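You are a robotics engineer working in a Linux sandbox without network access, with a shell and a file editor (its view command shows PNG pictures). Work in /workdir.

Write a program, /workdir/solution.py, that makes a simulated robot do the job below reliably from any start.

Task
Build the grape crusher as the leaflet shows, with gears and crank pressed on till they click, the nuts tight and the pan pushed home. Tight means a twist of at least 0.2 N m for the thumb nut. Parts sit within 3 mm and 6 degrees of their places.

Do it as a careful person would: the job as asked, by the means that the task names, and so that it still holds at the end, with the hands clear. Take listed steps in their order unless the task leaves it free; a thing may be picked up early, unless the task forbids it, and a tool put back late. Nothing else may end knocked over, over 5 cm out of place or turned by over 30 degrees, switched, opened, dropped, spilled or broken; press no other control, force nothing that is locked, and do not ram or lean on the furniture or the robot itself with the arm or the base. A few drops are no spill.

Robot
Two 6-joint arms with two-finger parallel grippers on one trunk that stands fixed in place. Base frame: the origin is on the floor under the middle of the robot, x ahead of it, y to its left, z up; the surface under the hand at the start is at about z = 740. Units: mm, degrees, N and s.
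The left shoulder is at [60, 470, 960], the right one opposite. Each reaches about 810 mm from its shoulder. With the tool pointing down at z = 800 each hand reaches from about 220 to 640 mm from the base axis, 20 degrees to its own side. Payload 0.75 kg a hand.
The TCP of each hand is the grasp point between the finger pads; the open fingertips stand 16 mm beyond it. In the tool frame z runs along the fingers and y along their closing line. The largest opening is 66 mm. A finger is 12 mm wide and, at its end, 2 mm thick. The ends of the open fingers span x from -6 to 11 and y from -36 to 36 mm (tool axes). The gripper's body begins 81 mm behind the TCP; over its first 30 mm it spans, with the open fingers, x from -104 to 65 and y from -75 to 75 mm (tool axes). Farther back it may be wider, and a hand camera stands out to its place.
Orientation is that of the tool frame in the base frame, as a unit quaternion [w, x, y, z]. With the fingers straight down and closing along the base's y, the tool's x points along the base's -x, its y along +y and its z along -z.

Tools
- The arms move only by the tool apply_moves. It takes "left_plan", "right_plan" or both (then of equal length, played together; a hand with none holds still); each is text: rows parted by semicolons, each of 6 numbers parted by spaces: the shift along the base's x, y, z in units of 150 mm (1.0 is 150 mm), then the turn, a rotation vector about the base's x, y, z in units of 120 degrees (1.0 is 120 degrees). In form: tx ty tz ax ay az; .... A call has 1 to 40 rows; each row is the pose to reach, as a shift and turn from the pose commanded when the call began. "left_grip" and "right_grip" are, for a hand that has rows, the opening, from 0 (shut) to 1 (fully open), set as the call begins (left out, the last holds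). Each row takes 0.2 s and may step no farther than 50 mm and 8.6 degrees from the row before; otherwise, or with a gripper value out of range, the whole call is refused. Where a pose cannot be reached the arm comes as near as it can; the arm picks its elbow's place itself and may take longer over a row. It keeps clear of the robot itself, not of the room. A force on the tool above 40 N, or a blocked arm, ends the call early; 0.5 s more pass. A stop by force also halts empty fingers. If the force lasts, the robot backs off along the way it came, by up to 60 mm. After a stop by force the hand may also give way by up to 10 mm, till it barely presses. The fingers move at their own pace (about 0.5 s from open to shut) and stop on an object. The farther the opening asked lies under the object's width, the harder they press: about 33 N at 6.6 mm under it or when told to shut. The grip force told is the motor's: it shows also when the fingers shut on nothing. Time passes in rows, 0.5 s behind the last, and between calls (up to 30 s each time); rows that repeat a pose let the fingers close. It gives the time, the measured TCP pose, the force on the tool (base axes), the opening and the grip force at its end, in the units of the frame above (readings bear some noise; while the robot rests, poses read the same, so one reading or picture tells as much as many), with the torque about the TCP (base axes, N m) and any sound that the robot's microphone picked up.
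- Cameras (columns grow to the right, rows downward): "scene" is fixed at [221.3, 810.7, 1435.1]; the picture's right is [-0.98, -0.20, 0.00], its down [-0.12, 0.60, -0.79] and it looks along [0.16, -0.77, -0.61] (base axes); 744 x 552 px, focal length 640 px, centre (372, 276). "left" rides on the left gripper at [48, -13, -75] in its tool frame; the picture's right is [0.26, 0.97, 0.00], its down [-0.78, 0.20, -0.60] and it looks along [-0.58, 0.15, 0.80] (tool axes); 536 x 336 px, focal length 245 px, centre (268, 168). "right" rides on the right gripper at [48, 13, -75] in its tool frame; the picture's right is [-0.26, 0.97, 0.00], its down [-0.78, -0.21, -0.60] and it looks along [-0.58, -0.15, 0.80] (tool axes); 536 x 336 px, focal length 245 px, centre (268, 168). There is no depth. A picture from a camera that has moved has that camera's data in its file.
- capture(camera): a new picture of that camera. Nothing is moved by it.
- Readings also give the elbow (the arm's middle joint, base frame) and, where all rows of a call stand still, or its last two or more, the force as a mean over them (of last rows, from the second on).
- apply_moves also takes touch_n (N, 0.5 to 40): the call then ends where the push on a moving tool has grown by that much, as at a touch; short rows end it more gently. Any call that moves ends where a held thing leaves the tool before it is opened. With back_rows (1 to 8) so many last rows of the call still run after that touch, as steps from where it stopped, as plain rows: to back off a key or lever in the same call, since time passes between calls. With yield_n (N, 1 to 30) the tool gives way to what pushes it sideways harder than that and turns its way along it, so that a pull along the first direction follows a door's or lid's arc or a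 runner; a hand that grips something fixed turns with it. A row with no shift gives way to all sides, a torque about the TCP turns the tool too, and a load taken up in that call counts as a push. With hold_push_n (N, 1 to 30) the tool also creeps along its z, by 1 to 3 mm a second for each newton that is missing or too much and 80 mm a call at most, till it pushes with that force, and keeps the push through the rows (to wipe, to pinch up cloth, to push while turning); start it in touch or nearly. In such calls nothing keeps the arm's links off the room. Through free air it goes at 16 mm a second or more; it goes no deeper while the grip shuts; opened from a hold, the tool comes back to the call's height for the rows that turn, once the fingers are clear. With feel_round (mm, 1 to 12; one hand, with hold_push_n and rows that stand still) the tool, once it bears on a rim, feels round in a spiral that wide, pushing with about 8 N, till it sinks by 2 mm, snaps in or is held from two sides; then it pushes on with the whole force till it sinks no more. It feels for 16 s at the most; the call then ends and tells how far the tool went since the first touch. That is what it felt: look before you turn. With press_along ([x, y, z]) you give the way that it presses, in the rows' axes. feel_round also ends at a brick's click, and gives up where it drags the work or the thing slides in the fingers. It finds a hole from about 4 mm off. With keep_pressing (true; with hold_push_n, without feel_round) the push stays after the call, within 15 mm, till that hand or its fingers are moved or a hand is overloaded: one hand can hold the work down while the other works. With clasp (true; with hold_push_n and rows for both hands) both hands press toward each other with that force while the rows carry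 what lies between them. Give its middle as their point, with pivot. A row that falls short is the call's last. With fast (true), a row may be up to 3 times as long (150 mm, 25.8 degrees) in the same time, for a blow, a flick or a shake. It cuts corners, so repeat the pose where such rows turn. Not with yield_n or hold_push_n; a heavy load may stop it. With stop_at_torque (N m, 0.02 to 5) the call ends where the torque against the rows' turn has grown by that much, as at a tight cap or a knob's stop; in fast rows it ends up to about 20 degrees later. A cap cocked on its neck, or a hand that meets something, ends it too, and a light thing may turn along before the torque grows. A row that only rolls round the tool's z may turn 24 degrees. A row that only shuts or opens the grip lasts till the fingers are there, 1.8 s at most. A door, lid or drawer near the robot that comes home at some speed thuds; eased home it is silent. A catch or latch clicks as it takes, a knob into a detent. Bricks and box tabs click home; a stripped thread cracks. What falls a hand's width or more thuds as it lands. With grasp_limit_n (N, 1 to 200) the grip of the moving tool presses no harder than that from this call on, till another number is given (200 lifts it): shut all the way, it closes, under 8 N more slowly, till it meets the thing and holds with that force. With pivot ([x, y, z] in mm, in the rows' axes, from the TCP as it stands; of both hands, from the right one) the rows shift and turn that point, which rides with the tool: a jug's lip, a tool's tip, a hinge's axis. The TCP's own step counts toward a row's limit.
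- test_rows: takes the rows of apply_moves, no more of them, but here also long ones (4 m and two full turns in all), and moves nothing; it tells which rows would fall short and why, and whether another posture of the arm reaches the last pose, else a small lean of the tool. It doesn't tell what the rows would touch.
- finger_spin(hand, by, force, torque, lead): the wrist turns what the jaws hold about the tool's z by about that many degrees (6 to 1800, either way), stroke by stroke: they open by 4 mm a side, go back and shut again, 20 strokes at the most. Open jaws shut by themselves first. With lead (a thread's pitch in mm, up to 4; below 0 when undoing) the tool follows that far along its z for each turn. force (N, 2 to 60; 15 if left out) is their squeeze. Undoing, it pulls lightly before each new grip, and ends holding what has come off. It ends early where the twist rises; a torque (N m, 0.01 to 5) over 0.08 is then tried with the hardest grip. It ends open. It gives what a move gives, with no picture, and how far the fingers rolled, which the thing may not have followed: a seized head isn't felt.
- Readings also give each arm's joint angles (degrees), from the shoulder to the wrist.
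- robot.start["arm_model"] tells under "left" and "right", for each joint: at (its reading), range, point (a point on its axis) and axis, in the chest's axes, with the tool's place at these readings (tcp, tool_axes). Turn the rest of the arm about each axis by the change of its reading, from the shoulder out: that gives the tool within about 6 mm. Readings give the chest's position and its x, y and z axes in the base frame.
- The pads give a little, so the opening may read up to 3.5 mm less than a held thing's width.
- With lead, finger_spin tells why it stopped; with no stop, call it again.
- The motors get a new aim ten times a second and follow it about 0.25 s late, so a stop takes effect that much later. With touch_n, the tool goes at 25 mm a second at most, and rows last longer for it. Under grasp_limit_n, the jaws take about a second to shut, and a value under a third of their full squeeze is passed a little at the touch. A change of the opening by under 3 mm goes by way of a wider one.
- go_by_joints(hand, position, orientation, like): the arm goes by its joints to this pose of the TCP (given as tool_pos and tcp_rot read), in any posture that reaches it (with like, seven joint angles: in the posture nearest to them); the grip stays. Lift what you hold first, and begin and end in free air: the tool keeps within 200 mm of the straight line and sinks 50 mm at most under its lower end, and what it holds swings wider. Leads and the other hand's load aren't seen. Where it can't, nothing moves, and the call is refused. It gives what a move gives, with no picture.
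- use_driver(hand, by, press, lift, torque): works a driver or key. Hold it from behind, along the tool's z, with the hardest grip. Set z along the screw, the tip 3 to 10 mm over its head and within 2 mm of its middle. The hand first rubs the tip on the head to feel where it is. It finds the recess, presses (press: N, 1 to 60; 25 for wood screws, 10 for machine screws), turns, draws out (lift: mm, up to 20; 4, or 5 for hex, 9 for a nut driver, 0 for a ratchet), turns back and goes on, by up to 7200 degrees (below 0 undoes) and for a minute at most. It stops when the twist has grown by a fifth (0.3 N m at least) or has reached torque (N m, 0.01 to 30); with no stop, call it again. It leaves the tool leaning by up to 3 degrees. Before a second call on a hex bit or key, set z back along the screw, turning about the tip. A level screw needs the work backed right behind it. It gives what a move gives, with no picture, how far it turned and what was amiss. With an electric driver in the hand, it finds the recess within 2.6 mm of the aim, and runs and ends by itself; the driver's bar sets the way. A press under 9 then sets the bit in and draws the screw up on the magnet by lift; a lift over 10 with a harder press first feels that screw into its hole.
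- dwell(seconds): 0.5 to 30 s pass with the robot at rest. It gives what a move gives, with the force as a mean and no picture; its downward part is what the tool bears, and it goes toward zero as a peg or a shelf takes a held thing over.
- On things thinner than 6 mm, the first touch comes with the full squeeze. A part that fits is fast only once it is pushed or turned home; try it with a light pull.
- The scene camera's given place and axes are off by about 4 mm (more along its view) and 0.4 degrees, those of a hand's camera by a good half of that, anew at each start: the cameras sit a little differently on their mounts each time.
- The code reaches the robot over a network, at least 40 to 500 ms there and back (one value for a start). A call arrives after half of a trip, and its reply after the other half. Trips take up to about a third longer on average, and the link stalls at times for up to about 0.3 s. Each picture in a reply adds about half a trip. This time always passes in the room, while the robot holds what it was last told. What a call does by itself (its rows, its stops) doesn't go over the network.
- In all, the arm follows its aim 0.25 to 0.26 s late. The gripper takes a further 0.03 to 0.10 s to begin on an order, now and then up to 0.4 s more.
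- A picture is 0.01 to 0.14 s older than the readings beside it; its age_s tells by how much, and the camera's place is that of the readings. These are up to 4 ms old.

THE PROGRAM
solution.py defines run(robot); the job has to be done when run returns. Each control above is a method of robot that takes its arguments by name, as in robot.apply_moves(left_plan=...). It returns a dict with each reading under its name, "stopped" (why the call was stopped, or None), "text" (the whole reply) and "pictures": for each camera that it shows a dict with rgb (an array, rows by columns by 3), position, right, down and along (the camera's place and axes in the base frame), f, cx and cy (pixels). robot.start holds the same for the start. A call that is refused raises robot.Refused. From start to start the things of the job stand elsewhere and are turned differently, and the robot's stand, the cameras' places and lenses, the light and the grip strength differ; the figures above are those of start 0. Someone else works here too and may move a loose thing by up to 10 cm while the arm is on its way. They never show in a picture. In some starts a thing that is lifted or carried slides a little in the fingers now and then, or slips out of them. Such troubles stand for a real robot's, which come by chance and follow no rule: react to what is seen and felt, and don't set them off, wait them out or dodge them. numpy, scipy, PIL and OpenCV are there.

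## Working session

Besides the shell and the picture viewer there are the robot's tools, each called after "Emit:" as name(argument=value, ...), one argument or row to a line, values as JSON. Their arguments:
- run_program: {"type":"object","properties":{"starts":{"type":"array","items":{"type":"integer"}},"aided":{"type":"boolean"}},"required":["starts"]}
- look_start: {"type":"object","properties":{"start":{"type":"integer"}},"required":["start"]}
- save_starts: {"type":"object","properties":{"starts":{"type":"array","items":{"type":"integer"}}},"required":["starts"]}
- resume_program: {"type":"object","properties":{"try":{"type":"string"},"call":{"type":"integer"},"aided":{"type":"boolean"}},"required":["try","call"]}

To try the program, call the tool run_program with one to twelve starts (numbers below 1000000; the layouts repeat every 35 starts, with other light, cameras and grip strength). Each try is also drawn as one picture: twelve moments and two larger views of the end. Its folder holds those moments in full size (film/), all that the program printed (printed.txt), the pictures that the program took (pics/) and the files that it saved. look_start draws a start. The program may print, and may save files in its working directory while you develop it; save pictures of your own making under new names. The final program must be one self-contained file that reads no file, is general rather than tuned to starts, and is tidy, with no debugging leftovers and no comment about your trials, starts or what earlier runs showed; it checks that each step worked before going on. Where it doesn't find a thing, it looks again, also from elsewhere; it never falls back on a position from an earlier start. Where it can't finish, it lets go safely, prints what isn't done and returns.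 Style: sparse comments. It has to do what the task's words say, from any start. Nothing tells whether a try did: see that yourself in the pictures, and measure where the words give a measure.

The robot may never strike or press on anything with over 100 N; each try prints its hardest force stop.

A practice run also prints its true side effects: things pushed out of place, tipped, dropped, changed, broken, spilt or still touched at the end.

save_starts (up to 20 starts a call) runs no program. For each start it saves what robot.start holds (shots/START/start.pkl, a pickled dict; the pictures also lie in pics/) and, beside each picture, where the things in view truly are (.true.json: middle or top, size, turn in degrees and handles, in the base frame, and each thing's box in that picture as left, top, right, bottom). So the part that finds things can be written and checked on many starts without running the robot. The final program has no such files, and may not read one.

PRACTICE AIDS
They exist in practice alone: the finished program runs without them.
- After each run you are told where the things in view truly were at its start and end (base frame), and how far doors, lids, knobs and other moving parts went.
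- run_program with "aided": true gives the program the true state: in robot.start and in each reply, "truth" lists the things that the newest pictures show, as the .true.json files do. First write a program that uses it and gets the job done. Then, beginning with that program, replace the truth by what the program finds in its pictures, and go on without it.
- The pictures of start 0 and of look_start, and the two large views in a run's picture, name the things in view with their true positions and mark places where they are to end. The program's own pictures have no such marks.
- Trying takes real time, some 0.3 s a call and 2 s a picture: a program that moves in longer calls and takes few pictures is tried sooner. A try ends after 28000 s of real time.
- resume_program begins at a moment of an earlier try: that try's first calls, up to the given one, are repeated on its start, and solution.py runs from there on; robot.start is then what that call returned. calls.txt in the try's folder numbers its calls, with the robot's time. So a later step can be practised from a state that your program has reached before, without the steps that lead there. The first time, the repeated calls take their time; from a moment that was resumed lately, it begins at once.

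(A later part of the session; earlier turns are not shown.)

```bash
cd /workdir && ls && wc -l src/* tools/*
```

```text
old
pics
runs
shots
solution.py
src
start0
tools
v
   198 src/a_geom.py
    94 src/b_models.py
    69 src/c_kin.py
   202 src/d_view.py
    20 src/e1.py
    22 src/e2.py
   127 src/e_calib.py
   188 src/f_arm.py
   193 src/g_room.py
    82 src/h_find.py
    28 src/t1.py
    22 src/t2.py
    28 src/t3.py
     6 src/t4.py
   165 src/v_core.py
   135 src/x_base.py
    27 src/x_dev.py
    28 tools/b1.py
    33 tools/b2.py
    20 tools/b3.py
    12 tools/b4.py
    37 tools/b5.py
     6 tools/c1.py
    21 tools/c10.py
    19 tools/c11.py
    20 tools/c12.py
    42 tools/c13.py
    13 tools/c14.py
     7 tools/c2.py
    37 tools/c3.py
    27 tools/c4.py
     7 tools/c5.py
    13 tools/c6.py
    28 tools/c7.py
    12 tools/c8.py
    22 tools/c9.py
     4 tools/crop.py
   117 tools/dev.py
    43 tools/dev2.py
    17 tools/g1.py
    20 tools/grid.py
     8 tools/lg.py
    17 tools/lg2.py
    16 tools/lg3.py
    19 tools/lg4.py
     5 tools/lg5.py
    26 tools/lg6.py
     9 tools/lg7.py
    15 tools/mont.py
    12 tools/r1.py
     7 tools/truth.py
    15 tools/zoom.py
  2360 total
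```

```bash
cd /workdir && cat src/a_geom.py src/b_models.py src/c_kin.py
```

```text
"""Builds the grape crusher with two arms, guided by edge models of its parts in the hand cameras."""
import itertools
import math

import cv2
import numpy as np
from scipy.spatial import ConvexHull
from scipy.spatial.transform import Rotation

TABLE, BOARD = 740.0, 751.0
X, Y, Z = np.eye(3)


class Trouble(Exception):
    """A step did not work."""


# ---------------------------------------------------------------- geometry (mm, degrees)

def unit(v):
    v = np.asarray(v, float)
    return v / np.maximum(np.linalg.norm(v, axis=-1, keepdims=True), 1e-12)


def norm(v):
    return float(np.linalg.norm(v))


def angle(a, b):
    return math.degrees(math.acos(np.clip(unit(a) @ unit(b), -1, 1)))


def rot(axis, deg):
    x, y, z = axis
    c, s = math.cos(math.radians(deg)), math.sin(math.radians(deg))
    d = 1 - c
    return np.array([[c + x * x * d, x * y * d - z * s, x * z * d + y * s],
                     [x * y * d + z * s, c + y * y * d, y * z * d - x * s],
                     [x * z * d - y * s, y * z * d + x * s, c + z * z * d]])


def rmat(v):
    return rot(unit(v), norm(v))


def rvec(R):
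    return np.degrees(Rotation.from_matrix(R).as_rotvec())


def onto(a, b):
    """The least rotation that takes direction a to b."""
    axis = np.cross(a, b)
    if norm(axis) < 1e-9:
        axis = np.cross(a, X if abs(a[0]) < 0.9 else Y)
    return rot(unit(axis), angle(a, b))


def pose(R=None, p=(0, 0, 0)):
    T = np.eye(4)
    if R is not None:
        T[:3, :3] = R
    T[:3, 3] = p
    return T


def at(*p):
    return pose(None, p)


def inv(T):
    return pose(T[:3, :3].T, -T[:3, :3].T @ T[:3, 3])


def put(T, P):
    return np.asarray(P, float) @ T[:3, :3].T + T[:3, 3]


def shifted(T, d):
    return pose(T[:3, :3], T[:3, 3] + d)


def moved(T, d):
    """T turned by d[:3] about its own origin and shifted by d[3:], in base axes."""
    return pose(rmat(d[:3]) @ T[:3, :3], T[:3, 3] + d[3:])


def gap(T, T0):
    return np.r_[rvec(T[:3, :3] @ T0[:3, :3].T), T[:3, 3] - T0[:3, 3]]


def about(point, R):
    return pose(R, point - R @ point)


def spread(turn, shift, R=np.eye(3)):
    """A pose covariance from standard deviations about and along the axes of R."""
    B = np.kron(np.eye(2), R)
    return B @ np.diag(np.r_[np.ones(3) * turn, np.ones(3) * shift] ** 2) @ B.T


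def box(x0, x1, y0, y1, z0, z1):
    return np.array([[x, y, z] for x in (x0, x1) for y in (y0, y1) for z in (z0, z1)], float)


def prism(outline, axis, a0, a1):
    return np.array([np.insert(np.array(q, float), axis, a) for q in outline for a in (a0, a1)])


def ring(axis, c, r, n=24):
    a = np.arange(n) * 2 * np.pi / n
    P = np.zeros((n, 3))
    P[:, (axis + 1) % 3], P[:, (axis + 2) % 3] = r * np.cos(a), r * np.sin(a)
    return P + c


def cyl(axis, c, r, a0, a1, n=24):
    e = np.eye(3)[axis]
    return np.vstack([ring(axis, c + a0 * e, r, n), ring(axis, c + a1 * e, r, n)])


class Shape:
    """A union of convex solids with sample points along its edges; marks are outlines drawn on a face."""

    def __init__(self, solids, step, marks=()):
        self.solids = solids
        self.V = np.vstack(list(solids) + [m for m, _ in marks])
        planes, edges, base = [], [], 0
        for k, S in enumerate(solids):
            hull = ConvexHull(S)
            eq = hull.equations
            planes.append(eq[np.unique(np.round(eq, 4) + 0.0, axis=0, return_index=True)[1]])
            for i, tri in enumerate(hull.simplices):
                for j, o in enumerate(hull.neighbors[i]):
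                    if o > i and eq[i, :3] @ eq[o, :3] < 0.9995:
                        a, b = np.delete(tri, j) + base
                        edges.append((a, b, eq[i, :3], eq[o, :3], k))
            base += len(S)
        for M, n in marks:
            edges += [(base + i, base + (i + 1) % len(M), n, n, -1) for i in range(len(M))]
            base += len(M)
        self.first = np.cumsum([0] + [len(p) for p in planes[:-1]])
        self.planes = np.vstack(planes)
        rows = []
        for a, b, n1, n2, k in edges:
            length = norm(self.V[a] - self.V[b])
            m = max(1, round(length / step))
            rows += [(a, b, (i + 0.5) / m, k, length / m, *n1, *n2) for i in range(m)]
        rows = np.array(rows)
        a, b, t = rows[:, 0].astype(int), rows[:, 1].astype(int), rows[:, 2:3]
        P, n1, n2 = self.V[a] * (1 - t) + self.V[b] * t, rows[:, 5:8], rows[:, 8:11]
        cos = (n1 * n2).sum(1, keepdims=True)
        out = [self.depth(P + 0.1 * d) > 0 for d in (unit(n1 * cos - n2) + 0.3 * n1, unit(n2 * cos - n1) + 0.3 * n2, n1 + n2)]
        mark, convex, hollow = rows[:, 3] < 0, out[0] & out[1] & out[2], (out[0] ^ out[1]) & ~out[2]
        self.a, self.b, self.t = a, b, t
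        self.P, self.T, self.n1, self.n2, self.length = P, unit(self.V[b] - self.V[a]), n1, n2, rows[:, 4]
        self.round, self.hollow = (cos[:, 0] > 0.85) & ~mark, hollow & ~mark
        self.keep(mark | convex | hollow)
        self.dots = np.vstack([self.V, self.P])
        self.low, self.high = self.V.min(0), self.V.max(0)
        self.mid = (self.low + self.high) / 2
        self.radius = np.linalg.norm(self.V - self.mid, axis=1).max()

    def keep(self, which):
        for name in ('a', 'b', 't', 'P', 'T', 'n1', 'n2', 'length', 'round', 'hollow'):
            setattr(self, name, getattr(self, name)[which])

    def depth(self, P):
        """Roughly the distance of each point from the shape, below zero inside."""
        return np.maximum.reduceat(P @ self.planes[:, :3].T + self.planes[:, 3], self.first, axis=1).min(1)

    def hides(self, eye, P, grow=-0.05):
        d0 = self.planes[:, :3] @ eye + self.planes[:, 3] - grow
        rate = (P - eye) @ self.planes[:, :3].T
        rate[np.abs(rate) < 1e-9] = -1e-9
        t = -d0 / rate
        enter = np.maximum.reduceat(np.where(rate < 0, t, 0.0), self.first, axis=1)
        leave = np.minimum.reduceat(np.where(rate > 0, t, 1.0), self.first, axis=1)
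        return (enter < leave).any(1)

    def seen(self, eye):
        """Indices of the edge samples in sight from eye, and which of them lie on an outline."""
        f1, f2 = (((eye - self.P) * n).sum(1) > 0 for n in (self.n1, self.n2))
        i = np.flatnonzero(np.where(self.round, f1 ^ f2, f1 | f2))
        i = i[~self.hides(eye, self.P[i])]
        return i, (f1 ^ f2)[i] & ~self.hollow[i]


def apart(a, A, b, B, enough):
    """Roughly the gap between two placed shapes, if it is less than enough."""
    C = inv(B) @ A
    middle = put(C, a.mid)
    if norm(middle - np.clip(middle, b.low, b.high)) > a.radius + enough:
        return enough
    for shape, P in ((b, put(C, a.dots)), (a, put(inv(C), b.dots))):
        P = P[((P > shape.low - enough) & (P < shape.high + enough)).all(1)]
        if len(P):
            enough = min(enough, shape.depth(P).min())
    return enough


# ---------------------------------------------------------------- shapes (x away from the robot, y to its left, as built in)

def frame_shape():
    S = [box(-92, 66, -100, 100, 0, 9), box(44, 56, -92, 92, 9, 87), box(-56, -44, -92, 92, 57, 87)]
    for s in (-1, 1):
        for t in (-1, 1):
            S.append(prism([(t * 92, 87), (t * 31.5, 87), (t * 31.5, 112.5), (t * 32.7, 115), (t * 92, 115)], 0, s * 44, s * 56))
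            S.append(cyl(2, np.array([s * 50, t * 80, 0]), 2.8, 115, 142, 16))
        S.append(prism([(-10.5, 87), (10.5, 87), (10.5, 112.5), (9.3, 115), (-9.3, 115), (-10.5, 112.5)], 0, s * 44, s * 56))
        S.append(prism([(-56, s * 92), (-56, s * 47.5), (-53, s * 45.5), (-44, s * 45.5), (-44, s * 92)], 2, 9, 57))
        S += [box(-44, 44, s * 92, s * 84, 9, 115), box(-44, 44, s * 45.5, s * 51, 9, 57)]
    return Shape(S, 4)


def finger_shape():
    blade = [(x, y, 16) for x in (8.36, -1.54) for y in (-0.12, 1.17)]
    blade += [(21.75, 5.87, -54), (-26.95, 7, -54), (18.98, 23.89, -36.52), (-19.61, 23.89, -36.52), (21.75, 24.83, -54), (-26.95, 24.83, -54)]
    return Shape([np.array(blade), cyl(1, np.array([18.8, 0, -49.7]), 8.3, 6.2, 26, 18), box(-18, 19.2, 7.3, 25.7, -81, -54)], 2)


def roller_board_shape():
    S = [box(-119.7, 179.5, -227.3, 31.7, 0, 10.5)]
    for x, y in itertools.product((-50, 50), (0, -70)):
        S.append(box(x - 4, x + 4, y - 14, y + 14, 10.5, 30))
        S += [prism([(y + t * 14, 30), (y + t * 5.6, 30), (y + t * 5.6, 36), (y + t * 7.8, 40.7), (y + t * 14, 40.7)], 0, x - 4, x + 4) for t in (-1, 1)]
    for y in (-136.1, -200.1):
        S += [box(50.3, 61.7, y - 10.8, y + 10.8, 10.5, 69.5), cyl(0, np.array([0, y, 56.3]), 3.3, 30.5, 50.3, 12)]
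    return Shape(S, 4)


def hopper_board_shape():
    return Shape([box(-76, 223.3, -41.7, 217.5, 0, 10.5), box(23.6, 35.3, -10.8, 10.8, 10.5, 95), cyl(0, Z * 82, 3.3, 2, 23.6, 12)], 4)


def pan_shape():
    S = [box(-48, 48, -42.4, 42.4, -21.6, -19.6), box(-73.6, -49.8, -8, 8, -7, 7)]
    for s in (-1, 1):
        S += [box(s * 47.8, s * 49.8, -40.4, 40.4, -21.6, 21.6), box(-45.8, 45.8, s * 42.4, s * 44.4, -21.6, 21.6)]
        S += [prism(np.array([(49.8, 40.4), (48.6, 43.2), (45.8, 44.4), (45.8, 42.4), (47.8, 40.4)]) * [s, t], 2, -21.6, 21.6) for t in (-1, 1)]
    return Shape(S, 3)


def hopper_shape():
    S, rims = [], ((38.6, 33.1, 1.7), (44.8, 42, 47.8))
    for s in (-1, 1):
        S += [box(s * 38.6, s * 57, -90.2, 90.2, 0, 1.7), box(-38.6, 38.6, s * 33.1, s * 90.2, 0, 1.7)]
        S.append(np.array([(s * (x + d), t * (y + d), z) for x, y, z in rims for d in (0, 1.7) for t in (-1, 1)]))
        S.append(np.array([(t * (x + d), s * (y + d), z) for x, y, z in rims for d in (0, 1.7) for t in (-1, 1)]))
    return Shape(S, 3, [(ring(2, np.array([x, y, 1.7]), 3.7, 12), Z) for x, y in STUDS])


def block_shape():
    S = [box(-9, 9, -10, 10, -8.3, -0.9)]
    for s in (-1, 1):
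        S.append(prism([(s * 10, -0.9), (s * 5.4, -0.9), (s * 5.4, 4.8), (s * 10, 8.3)], 0, -9, 9))
        S += [box(t * 9, t * 6.4, s * 10, s * 13.9, -8.3, 8.3) for t in (-1, 1)]
    return Shape(S, 1.5)


def roller_shape(tip, radius):
    o = np.zeros(3)
    return Shape([cyl(0, o, 19.6, -39.6, 39.6, 32), cyl(0, o, 5, -60.3, 60, 16), cyl(0, o, radius, -tip, -60.3, 16)], 3)


def bar_shape():
    holes = [(ring(2, np.array([0, y, z]), 3.6, 12), n) for y in (-80, 80) for z, n in ((9, Z), (0.5, -Z))]
    return Shape([box(-7, 7, -90, 90, 0.5, 9)] + [box(-5.4, 5.4, s * 11.4, s * 30.7, -9, 0.5) for s in (-1, 1)], 3, holes)


def gear_shape(bore):
    tooth = prism([(16.8, 2.9), (21, 1.7), (23.4, 0.8), (23.4, -0.8), (21, -1.7), (16.8, -2.9)], 0, -5.35, 5.35)
    S = [cyl(0, np.zeros(3), 17.8, -5.35, 5.35)] + [tooth @ rot(X, 30 * k).T for k in range(12)]
    return Shape(S, 2.5, [(ring(0, s * 5.35 * X, bore, 16), s * X) for s in (-1, 1)])


def crank_shape():
    knob = np.vstack([cyl(0, Z * -46.3, 8.7, -30.2, -8.8, 16), cyl(0, Z * -46.3, 7, -35.2, -2.8, 16)])
    S = [cyl(0, np.zeros(3), 10.6, -9.2, 9.2), box(-2.8, 4.8, -6.6, 6.6, -51.2, 0), knob]
    return Shape(S, 2, [(ring(0, s * 9.2 * X, 6, 16), s * X) for s in (-1, 1)])


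def nut_shape():
    o = np.zeros(3)
    return Shape([cyl(2, o, 12.9, -3, 8), cyl(2, o, 6.5, -8, -3, 16)], 2, [(ring(2, s * 8 * Z, 3, 12), s * Z) for s in (-1, 1)])


STUDS = list(itertools.product((50, -50), (80, -80)))
FRAME, FINGER = frame_shape(), finger_shape()
FIXTURES = {'frame': FRAME, 'roller board': roller_board_shape(), 'hopper board': hopper_board_shape()}
SHAPES = {'pan': pan_shape(), 'hopper': hopper_shape(), 'block': block_shape(), 'bar': bar_shape(), 'nut': nut_shape(),
          'short roller': roller_shape(70.3, 4.1), 'long roller': roller_shape(90.5, 4.8),
          'yellow gear': gear_shape(5), 'red gear': gear_shape(5.9), 'crank': crank_shape()}


# ---------------------------------------------------------------- the arms' geometry

SIDE = {'left': -1, 'right': 1}
RANGE = np.array([[-100, -90, 24, -145, 10, -168], [110, 67, 168, 145, 119, 168.0]])
DOWN = np.diag([-1.0, 1.0, -1.0])
UPPER, FORE, HAND = np.array([59.6, 0, 299.9]), 300.0, 199.7


def shoulder(h):
    return np.array([60, -470 * SIDE[h], 960.0])


def chain(h, q):
    """The tool's pose, and each joint's axis and a point on it."""
    s = SIDE[h]
    A = rot(Z, s * q[0]) @ rot(Y, q[1])
    B = A @ rot(Y, q[2])
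    C = B @ rot(Z, s * q[3])
    R = C @ rot(Y, q[4]) @ rot(Z, s * q[5])
    base = shoulder(h)
    elbow = base + A @ UPPER
    wrist = elbow + B[:, 2] * FORE
    axes = np.array([s * Z, A[:, 1], A[:, 1], s * B[:, 2], C[:, 1], s * R[:, 2]])
    return pose(R, wrist + R[:, 2] * HAND), axes, np.array([base, base, elbow, wrist, wrist, wrist])


def fk(h, q):
    return chain(h, q)[0]


def jacobian(h, q):
    T, axes, points = chain(h, q)
    return np.hstack([axes, np.cross(axes, T[:3, 3] - points) * math.pi / 180]).T


def ik(h, T):
    """The joint angles for the poses T with the elbow up and the wrist unflipped; NaN where they are out of reach."""
    s, R = SIDE[h], T[..., :3, :3]
    x, y, z = np.moveaxis(T[..., :3, 3] - R[..., 2] * HAND - shoulder(h), -1, 0)
    upper, kink = norm(UPPER), math.atan2(UPPER[0], UPPER[2])
    d = np.sqrt(x * x + y * y + z * z)
    d = np.where((d > 130) & (d < upper + FORE - 0.3), d, np.nan)
    q0 = np.arctan2(y, x)
    q1 = np.arctan2(np.hypot(x, y), z) - np.arccos((upper ** 2 + d * d - FORE ** 2) / (2 * upper * d)) - kink
    q2 = math.pi + kink - np.arccos((upper ** 2 + FORE ** 2 - d * d) / (2 * upper * FORE))
    c0, s0, c, n = (f(a)[..., None] for a in (q0, q1 + q2) for f in (np.cos, np.sin))
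    out, side = c0 * R[..., 0, :] + s0 * R[..., 1, :], c0 * R[..., 1, :] - s0 * R[..., 0, :]
    up, along = c * out - n * R[..., 2, :], n * out + c * R[..., 2, :]
    q3, q4, q5 = np.arctan2(side[..., 2], up[..., 2]), np.arccos(np.clip(along[..., 2], -1, 1)), np.arctan2(along[..., 1], -along[..., 0])
    return np.degrees(np.stack([s * q0, q1, q2, s * q3, q4, s * q5], -1))


def strain(q):
    """How awkward a posture is: 0 well inside the joints' working range, infinite outside it."""
    room = np.minimum(q - RANGE[0], RANGE[1] - q)
    cost = (np.maximum(1 - room / [20, 15, 25, 60, 20, 25], 0) ** 2).sum(-1)
    return np.where((room > 0).all(-1), cost, np.inf)


def leverage(h, q):
    """Each joint's share of the arm's weight, about 1 with the arm stretched out level."""
    T, axes, points = chain(h, q)
    masses = [(1, (points[1] + points[2]) / 2, 0.8), (2, (points[2] + points[3]) / 2, 0.9), (4, T[:3, 3] - T[:3, 2] * 120, 0.9)]
    torque = np.zeros(6)
    for last, p, m in masses:
        torque[:last + 1] += m * (np.cross(p - points, -Z) * axes).sum(1)[:last + 1]
    return torque / [1, 1200, 500, 72, 72, 1]
```

```bash
cd /workdir && cat src/d_view.py src/e_calib.py
```

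```text
# ---------------------------------------------------------------- pictures

class View:
    """A picture with its camera's pose (camera to base)."""

    def __init__(self, pic):
        self.rgb = np.asarray(pic['rgb'])
        self.f, self.c = pic['f'], np.array([pic['cx'] - 0.5, pic['cy'] - 0.5])
        U, _, Vt = np.linalg.svd(np.array([pic['right'], pic['down'], pic['along']], float).T)
        self.T = pose(U @ Vt, pic['position'])
        self.h, self.w = self.rgb.shape[:2]
        self.free = np.ones((self.h, self.w), bool)
        self.beside = self.free
        self.fingers = []
        self.img = cv2.GaussianBlur(self.rgb.astype(np.float32), (0, 0), 0.6)
        self.maps = {}

    @property
    def eye(self):
        return self.T[:3, 3]

    def pixel(self, Q):
        return Q[..., :2] / np.maximum(Q[..., 2:], 1.0) * self.f + self.c

    def project(self, P):
        return self.pixel(put(inv(self.T), P))

    def rays(self, uv):
        uv = (np.asarray(uv, float) - self.c) / self.f
        return np.concatenate([uv, np.ones_like(uv[..., :1])], -1) @ self.T[:3, :3].T

    def on_plane(self, uv, z):
        d = self.rays(uv)
        return self.eye + d * ((z - self.eye[2]) / d[..., 2:])

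    def clear(self, uv, mask=None):
        u, v = np.rint(uv[..., 0]).astype(int), np.rint(uv[..., 1]).astype(int)
        inside = (u >= 3) & (u < self.w - 3) & (v >= 3) & (v < self.h - 3)
        return inside & (self.free if mask is None else mask)[np.clip(v, 0, self.h - 1), np.clip(u, 0, self.w - 1)]

    def sample(self, uv, img=None):
        uv = np.atleast_2d(uv).astype(np.float32)
        return cv2.remap(self.img if img is None else img, uv[..., 0], uv[..., 1], cv2.INTER_LINEAR, borderMode=cv2.BORDER_REPLICATE)

    def cover(self, things, grow=0):
        """The pixels that these (shape, pose) pairs cover."""
        mask = np.zeros((self.h, self.w), np.uint8)
        for shape, T in things:
            C = inv(self.T) @ T
            for S in shape.solids:
                Q = put(C, S)
                ahead = Q[:, 2] > 5
                if not ahead.any():
                    continue
                A, B = Q[ahead, None], Q[None, ~ahead]
                cut = A + (B - A) * (A[..., 2:] - 5) / (A[..., 2:] - B[..., 2:])
                uv = np.clip(self.pixel(np.vstack([Q[ahead], cut.reshape(-1, 3)])), -3e4, 3e4)
                cv2.fillConvexPoly(mask, cv2.convexHull(np.rint(uv * 8).astype(np.int32)), 1, shift=3)
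        return (cv2.dilate(mask, disc(grow)) if grow else mask) > 0

    def set_fingers(self, tool, width):
        self.fingers = [(FINGER, tool @ L) for L in jaws(width)]
        mask = self.cover(self.fingers).astype(np.uint8)
        self.free = cv2.dilate(mask, disc(3)) == 0
        self.beside = self.free | (cv2.erode(mask, disc(3)) > 0)

    def place(self, T):
        change = T @ inv(self.T)
        self.T, self.fingers = T, [(s, change @ F) for s, F in self.fingers]

    def edge_maps(self, blur):
        """For eight directions, how much more edge there is near each pixel than is usual around it."""
        if blur not in self.maps:
            gx, gy = (cv2.Sobel(self.img, cv2.CV_32F, k, 1 - k, scale=0.2) for k in (1, 0))
            light = np.sqrt(self.img.mean(2) / 200 + 0.15)
            xx, yy, xy = (gx * gx).sum(2), (gy * gy).sum(2), (gx * gy).sum(2)
            size, way = np.sqrt(xx + yy) / light, np.arctan2(2 * xy, xx - yy)
            power = size ** 2 / (size ** 2 + 16.0 ** 2) * (size > 0.75 * cv2.dilate(size, disc(1))) * self.beside
            maps = []
            for k in range(8):
                e = (power * np.maximum(np.cos(way - k * np.pi / 4), 0) ** 3).astype(np.float32)
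                e = cv2.GaussianBlur(cv2.dilate(e, disc(blur)), (0, 0), 0.4 + 0.4 * blur)
                maps.append(e - 0.6 * cv2.GaussianBlur(e, (0, 0), 3 + 3 * blur))
            self.maps[blur] = np.array(maps)
        return self.maps[blur]


def disc(r):
    return cv2.getStructuringElement(cv2.MORPH_ELLIPSE, (2 * r + 1, 2 * r + 1))


def jaws(width):
    return [at(0, width / 2, 0), pose(np.diag([1, -1, 1.0]), [0, -width / 2, 0])]


def find_edges(view, uv, normal, reach, mask=None):
    """Along each normal, the offsets in pixels and the strengths of the three strongest steps in colour."""
    s = np.arange(-reach - 1.5, reach + 1.6, 0.5)
    line = uv[:, None] + normal[:, None] * s[:, None]
    side = normal[:, None, ::-1] * [1, -1]
    strip = sum(view.sample(line + side * k) for k in (-1.2, 0, 1.2)) / 3
    step = np.linalg.norm(strip[:, 3:] - strip[:, :-3], axis=2)
    step /= np.sqrt((strip[:, 3:] + strip[:, :-3]).mean(2) / 200 + 0.15)
    a, b, c = step[:, :-2], step[:, 1:-1], step[:, 2:]
    where = (s[2:-3] + 0.25) + 0.25 * (a - c) / np.minimum(a - 2 * b + c, -1e-6)
    peak = (b > a) & (b >= c) & view.clear(line[:, 2:-3], mask)
    power = np.where(peak, b * b / (b * b + 14.0 ** 2) * (0.7 + 0.3 * np.minimum(b / 60, 1)), 0)
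    best = np.argsort(-power, axis=1)[:, :3]
    return np.clip(np.take_along_axis(where, best, 1), -99, 99), np.take_along_axis(power, best, 1)


def nearest_edge(error, power, sigma):
    """Each sample's likely edge offset, and how far to trust it."""
    like = power ** 2 * np.exp(-0.5 * (error / sigma) ** 2)
    total = like.sum(1)
    return (like * error).sum(1) / (total + 1e-12), total / (total + 0.08)


class Sight:
    """The edge samples of a shape that a view shows."""

    def __init__(self, view, shape, T, others=(), near=False):
        self.view, self.shape = view, shape
        self.mask = view.beside if near else view.free
        i, outline = shape.seen(put(inv(T), view.eye))
        Q = put(inv(view.T) @ T, shape.P[i])
        ok = (Q[:, 2] > 8) & view.clear(view.pixel(Q), self.mask)
        self.whole = max(shape.length[i].sum(), 1e-6)
        for other, U in list(others) + (view.fingers if near else []):
            to, centre = put(T, shape.mid) - view.eye, put(U, other.mid) - view.eye
            miss = centre - to * np.clip(centre @ to / (to @ to), 0, 1)
            if ok.any() and norm(miss) < shape.radius + other.radius:
                ok[ok] = ~other.hides(put(inv(U), view.eye), put(inv(U) @ T, shape.P[i[ok]]), 0.5 if other is FINGER else -0.6)
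        self.i, self.outline = i[ok], outline[ok]
        self.share = shape.length[self.i].sum() / self.whole

    def lines(self, T):
        """Each sample's place in the camera's frame, its pixel, its normal and its length in pixels."""
        C = inv(self.view.T) @ T
        Q = put(C, self.shape.P[self.i])
        uv = self.view.pixel(Q)
        along = (self.view.pixel(Q + 0.1 * self.shape.T[self.i] @ C[:3, :3].T) - uv) * 10
        return Q, uv, unit(along)[:, ::-1] * [1, -1], np.linalg.norm(along, axis=1) * self.shape.length[self.i]

    def terms(self, T, sigma):
        """Normal equations for a change of pose, the share of the edges that are found, and their length in pixels."""
        if len(self.i) < 4:
            return np.zeros((6, 6)), np.zeros(6), 0.0, 0.0
        view = self.view
        Q, uv, n, size = self.lines(T)
        error, trust = nearest_edge(*find_edges(view, uv, n, max(3, round(2.5 * sigma)), self.mask), sigma)
        a = (np.c_[n, -(n * Q[:, :2]).sum(1) / Q[:, 2]] * view.f / Q[:, 2:]) @ view.T[:3, :3].T
        J = np.hstack([np.cross(self.shape.P[self.i] @ T[:3, :3].T, a) * math.pi / 180, a])
        size = np.minimum(size, 14) * np.where(self.outline, 1, 0.6)
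        w = trust * size / (8 * sigma ** 2)
        return J.T @ (J * w[:, None]), J.T @ (w * error), trust @ size / size.sum(), size.sum()

    def best_shift(self, T, radius, blur):
        """The shift in the picture that lays these edges best on the picture's, and its score."""
        if len(self.i) < 8:
            return np.zeros(2), 0.0
        view = self.view
        _, uv, n, size = self.lines(T)
        size = np.minimum(size, 14) * np.where(self.outline, 1, 0.6)
        pick = np.searchsorted(np.cumsum(size), (np.arange(120) + 0.5) / 120 * size.sum())
        k = np.rint(np.arctan2(n[pick, 1], n[pick, 0]) * 8 / np.pi).astype(int) % 8
        steps = np.arange(-(radius // blur), radius // blur + 1) * blur
        u = np.clip(np.rint(uv[pick, 0]).astype(int)[:, None] + steps, 0, view.w - 1)
        v = np.clip(np.rint(uv[pick, 1]).astype(int)[:, None] + steps, 0, view.h - 1)
        score = view.edge_maps(blur)[k[:, None, None], v[:, :, None], u[:, None, :]].mean(0)
        row, col = np.unravel_index(score.argmax(), score.shape)
        return np.array([steps[col], steps[row]], float), float(score[row, col])


class Fit:
    """A shape's pose fitted to the edges in some views, from a guess with covariance doubt."""

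    def __init__(self, shape, views, T, doubt, sigmas=(3, 2, 1.4, 1, 0.8, 0.8), others=(), near=False, prior=None, slack=spread(0.12, 0.3)):
        prior = T if prior is None else prior
        loose, own = np.linalg.inv(doubt), slack
        offsets = np.zeros((len(views), 6))
        for n, sigma in enumerate(sigmas):
            if n % 3 == 0:
                sights = [Sight(v, shape, T, others, near) for v in views]
            terms = [s.terms(moved(T, d), sigma) for s, d in zip(sights, offsets)]
            soft = [np.linalg.inv(np.eye(6) + t[0] @ own) for t in terms]
            pulls = [t[1] + t[0] @ d for t, d in zip(terms, offsets)]
            self.info = sum(S @ t[0] for S, t in zip(soft, terms))
            pull = sum(S @ g for S, g in zip(soft, pulls))
            step = np.linalg.solve(self.info + loose, pull + loose @ gap(prior, T))
            offsets = np.array([own @ S @ (g - t[0] @ step) for S, g, t in zip(soft, pulls, terms)])
            self.pull = pull - self.info @ step
            T = moved(T, step)
        self.T, self.doubt = T, np.linalg.inv(self.info + loose)
        self.size = sum(t[3] for t in terms)
        self.support = sum(t[2] * t[3] for t in terms) / max(self.size, 1e-6)
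        self.share = max(s.share for s in sights)
        self.sights = sights
        d = gap(T, prior)
        self.strain = d @ loose @ d


# ---------------------------------------------------------------- where the hands and cameras truly are

def nominal_mount(h):
    s = SIDE[h]
    along = unit([-0.577, -0.1527 * s, 0.8024])
    right = unit(np.cross(along, Z))
    return pose(np.array([right, np.cross(along, right), along]).T, [47.75, 12.7 * s, -75.3])


class Calibration:
    """Joint offsets, sag, bases and camera mounts, and the fixtures' places, fitted to all that was seen."""

    ARM = np.r_[1.5, 1.5, 1.5, 3, 3, 3, 0.7, 0.7, 0.7, 0.7, 0.1, 0.1, 0.1, 2.5, 2.5, 2.5, 0.2, 0.2, 0.2, 1.5, 1.5, 2.5]
    AT = {'left': 0, 'right': 22, 'frame': 44, 'roller board': 47, 'hopper board': 50}

    def __init__(self):
        self.sigma = np.r_[self.ARM, self.ARM, 30, 30, 4, np.tile([8, 8, 2], 2)]
        self.x = np.zeros(len(self.sigma))
        self.cov = np.diag(self.sigma ** 2)
        self.base = {h: nominal_mount(h) for h in SIDE}
        self.seen = []

    def offsets(self, h, q, x):
        a = x[self.AT[h]:]
        return a[:6] + np.r_[0, a[6:10], 0] * leverage(h, q)

    def stand(self, h, x):
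        d = x[self.AT[h] + 10:self.AT[h] + 16]
        return shifted(about(shoulder(h), rmat(d[:3])), d[3:])

    def tool(self, h, q, x=None):
        x = self.x if x is None else x
        return self.stand(h, x) @ fk(h, q + self.offsets(h, q, x))

    def roughly(self, h, T):
        return ik(h, inv(self.stand(h, self.x)) @ T) - self.x[self.AT[h]:self.AT[h] + 6]

    def joints(self, h, T):
        """The readings at which the tool truly is at T."""
        q = ik(h, inv(self.stand(h, self.x)) @ T)
        if not np.isfinite(q).all():
            raise Trouble('a pose is out of reach')
        return q - self.offsets(h, q - self.offsets(h, q, self.x), self.x)

    def mount(self, h, x=None):
        d = (self.x if x is None else x)[self.AT[h] + 16:self.AT[h] + 22]
        return self.base[h] @ pose(rmat(d[:3]), d[3:])

    def camera(self, h, q, x=None):
        return self.tool(h, q, x) @ self.mount(h, x)

    def fixture(self, name, x=None):
        d = (self.x if x is None else x)[self.AT[name]:]
        return moved(self.base[name], np.array([0, 0, d[2], d[0], d[1], 0]))

    def relative(self, camera, q, name, x):
        if name == 'fingers':
            return inv(self.mount(camera, x))
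        return inv(self.camera(camera, q, x)) @ self.fixture(name, x)

    def slopes(self, camera, q, name, eye):
        """How the pose at which a camera at eye would find a thing changes with each unknown."""
        T = eye @ self.relative(camera, q, name, self.x)
        J = np.zeros((6, len(self.x)))
        k = self.AT[camera]
        columns = list(range(k, k + 22))
        for j in columns[16:] if name == 'fingers' else columns + [self.AT[name] + i for i in range(3)]:
            x = self.x.copy()
            x[j] += 0.01
            J[:, j] = gap(eye @ self.relative(camera, q, name, x), T) / 0.01
        return T, J

    def expect(self, view, name):
        T, J = self.slopes(view.hand, view.q, name, view.T)
        return T, J @ self.cov @ J.T + spread(0.12, 0.3)

    def add(self, view, name, fit):
        """Takes in a fit of a fixture or the fingers. Each is linearised where it is added, and again by solve."""
        self.seen.append([view.hand, view.q, name, view.T, fit.T, fit.info, fit.pull, None])
        self.solve(1 if len(self.seen) > 12 else len(self.seen))

    def solve(self, latest):
        for _ in range(2):
            H, g = np.diag(self.sigma ** -2.0), np.zeros(len(self.x))
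            for n, item in enumerate(self.seen):
                camera, q, name, eye, found, info, pull, _ = item
                if n >= len(self.seen) - latest:
                    T, J = self.slopes(camera, q, name, eye)
                    item[-1] = J.T @ info @ J, J.T @ (pull + info @ (gap(found, T) + J @ self.x))
                H, g = H + item[-1][0], g + item[-1][1]
            self.cov = np.linalg.inv(H)
            self.x = self.cov @ g


def locate(view, shape, T, doubt, others=(), slack=spread(0.12, 0.3)):
    """Fits a shape whose place in the picture may be off by many pixels."""
    to = put(T, shape.mid) - view.eye
    lever = np.hstack([np.cross(np.eye(3), put(T, shape.mid) - T[:3, 3]).T * math.pi / 180, np.eye(3)])
    across = view.T[:3, :2].T @ lever
    wide = math.sqrt(np.linalg.eigvalsh(across @ doubt @ across.T)[-1]) * view.f / norm(to)
    roll = math.sqrt(unit(to) @ doubt[:3, :3] @ unit(to))
    if wide < 1.6 and roll < 0.8:
        return Fit(shape, [view], T, doubt, others=others, slack=slack)
    sight, guesses = Sight(view, shape, T, others), []
    for a in np.arange(-round(roll), round(roll) + 1) * 2.5:
        U = about(view.eye, rot(unit(to), a)) @ T
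        shift, score = sight.best_shift(U, int(min(3 * wide + 6, 75)), 3)
        ray = view.rays(view.project(put(T, shape.mid)) + shift)
        guesses.append((score, about(view.eye, onto(to, ray)) @ U))
    guesses.sort(key=lambda g: -g[0])
    fits = [Fit(shape, [view], U, doubt, (6, 5, 4, 3, 2.4, 2, 1.4, 1, 0.8), others, prior=T, slack=slack) for _, U in guesses[:3]]
    return max(fits, key=lambda f: f.support - 0.004 * f.strain)


def fit_fingers(view, cal, width):
    """Finds the camera's mount from the outlines of the open fingers."""
    T, doubt = cal.expect(view, 'fingers')
    pair = Shape([put(L, FINGER.solids[0]) for L in jaws(width)], 2)
    x, y, z = pair.P.T
    ridge = np.abs(y) - width / 2 > 0.3 * (16 - z)
    pair.keep((z > -30) & (x > 0) & ridge | (z > -50) & (x < 0) & ~ridge | (z > 15))
    fit = Fit(pair, [view], T, doubt, (10, 8, 6, 5, 4, 3, 2, 1.4, 1, 0.8, 0.8, 0.8), slack=spread(0.15, [0.2, 0.2, 0.9], view.T[:3, :3]))
    if fit.support > 0.45:
        cal.add(view, 'fingers', fit)
    return fit
```

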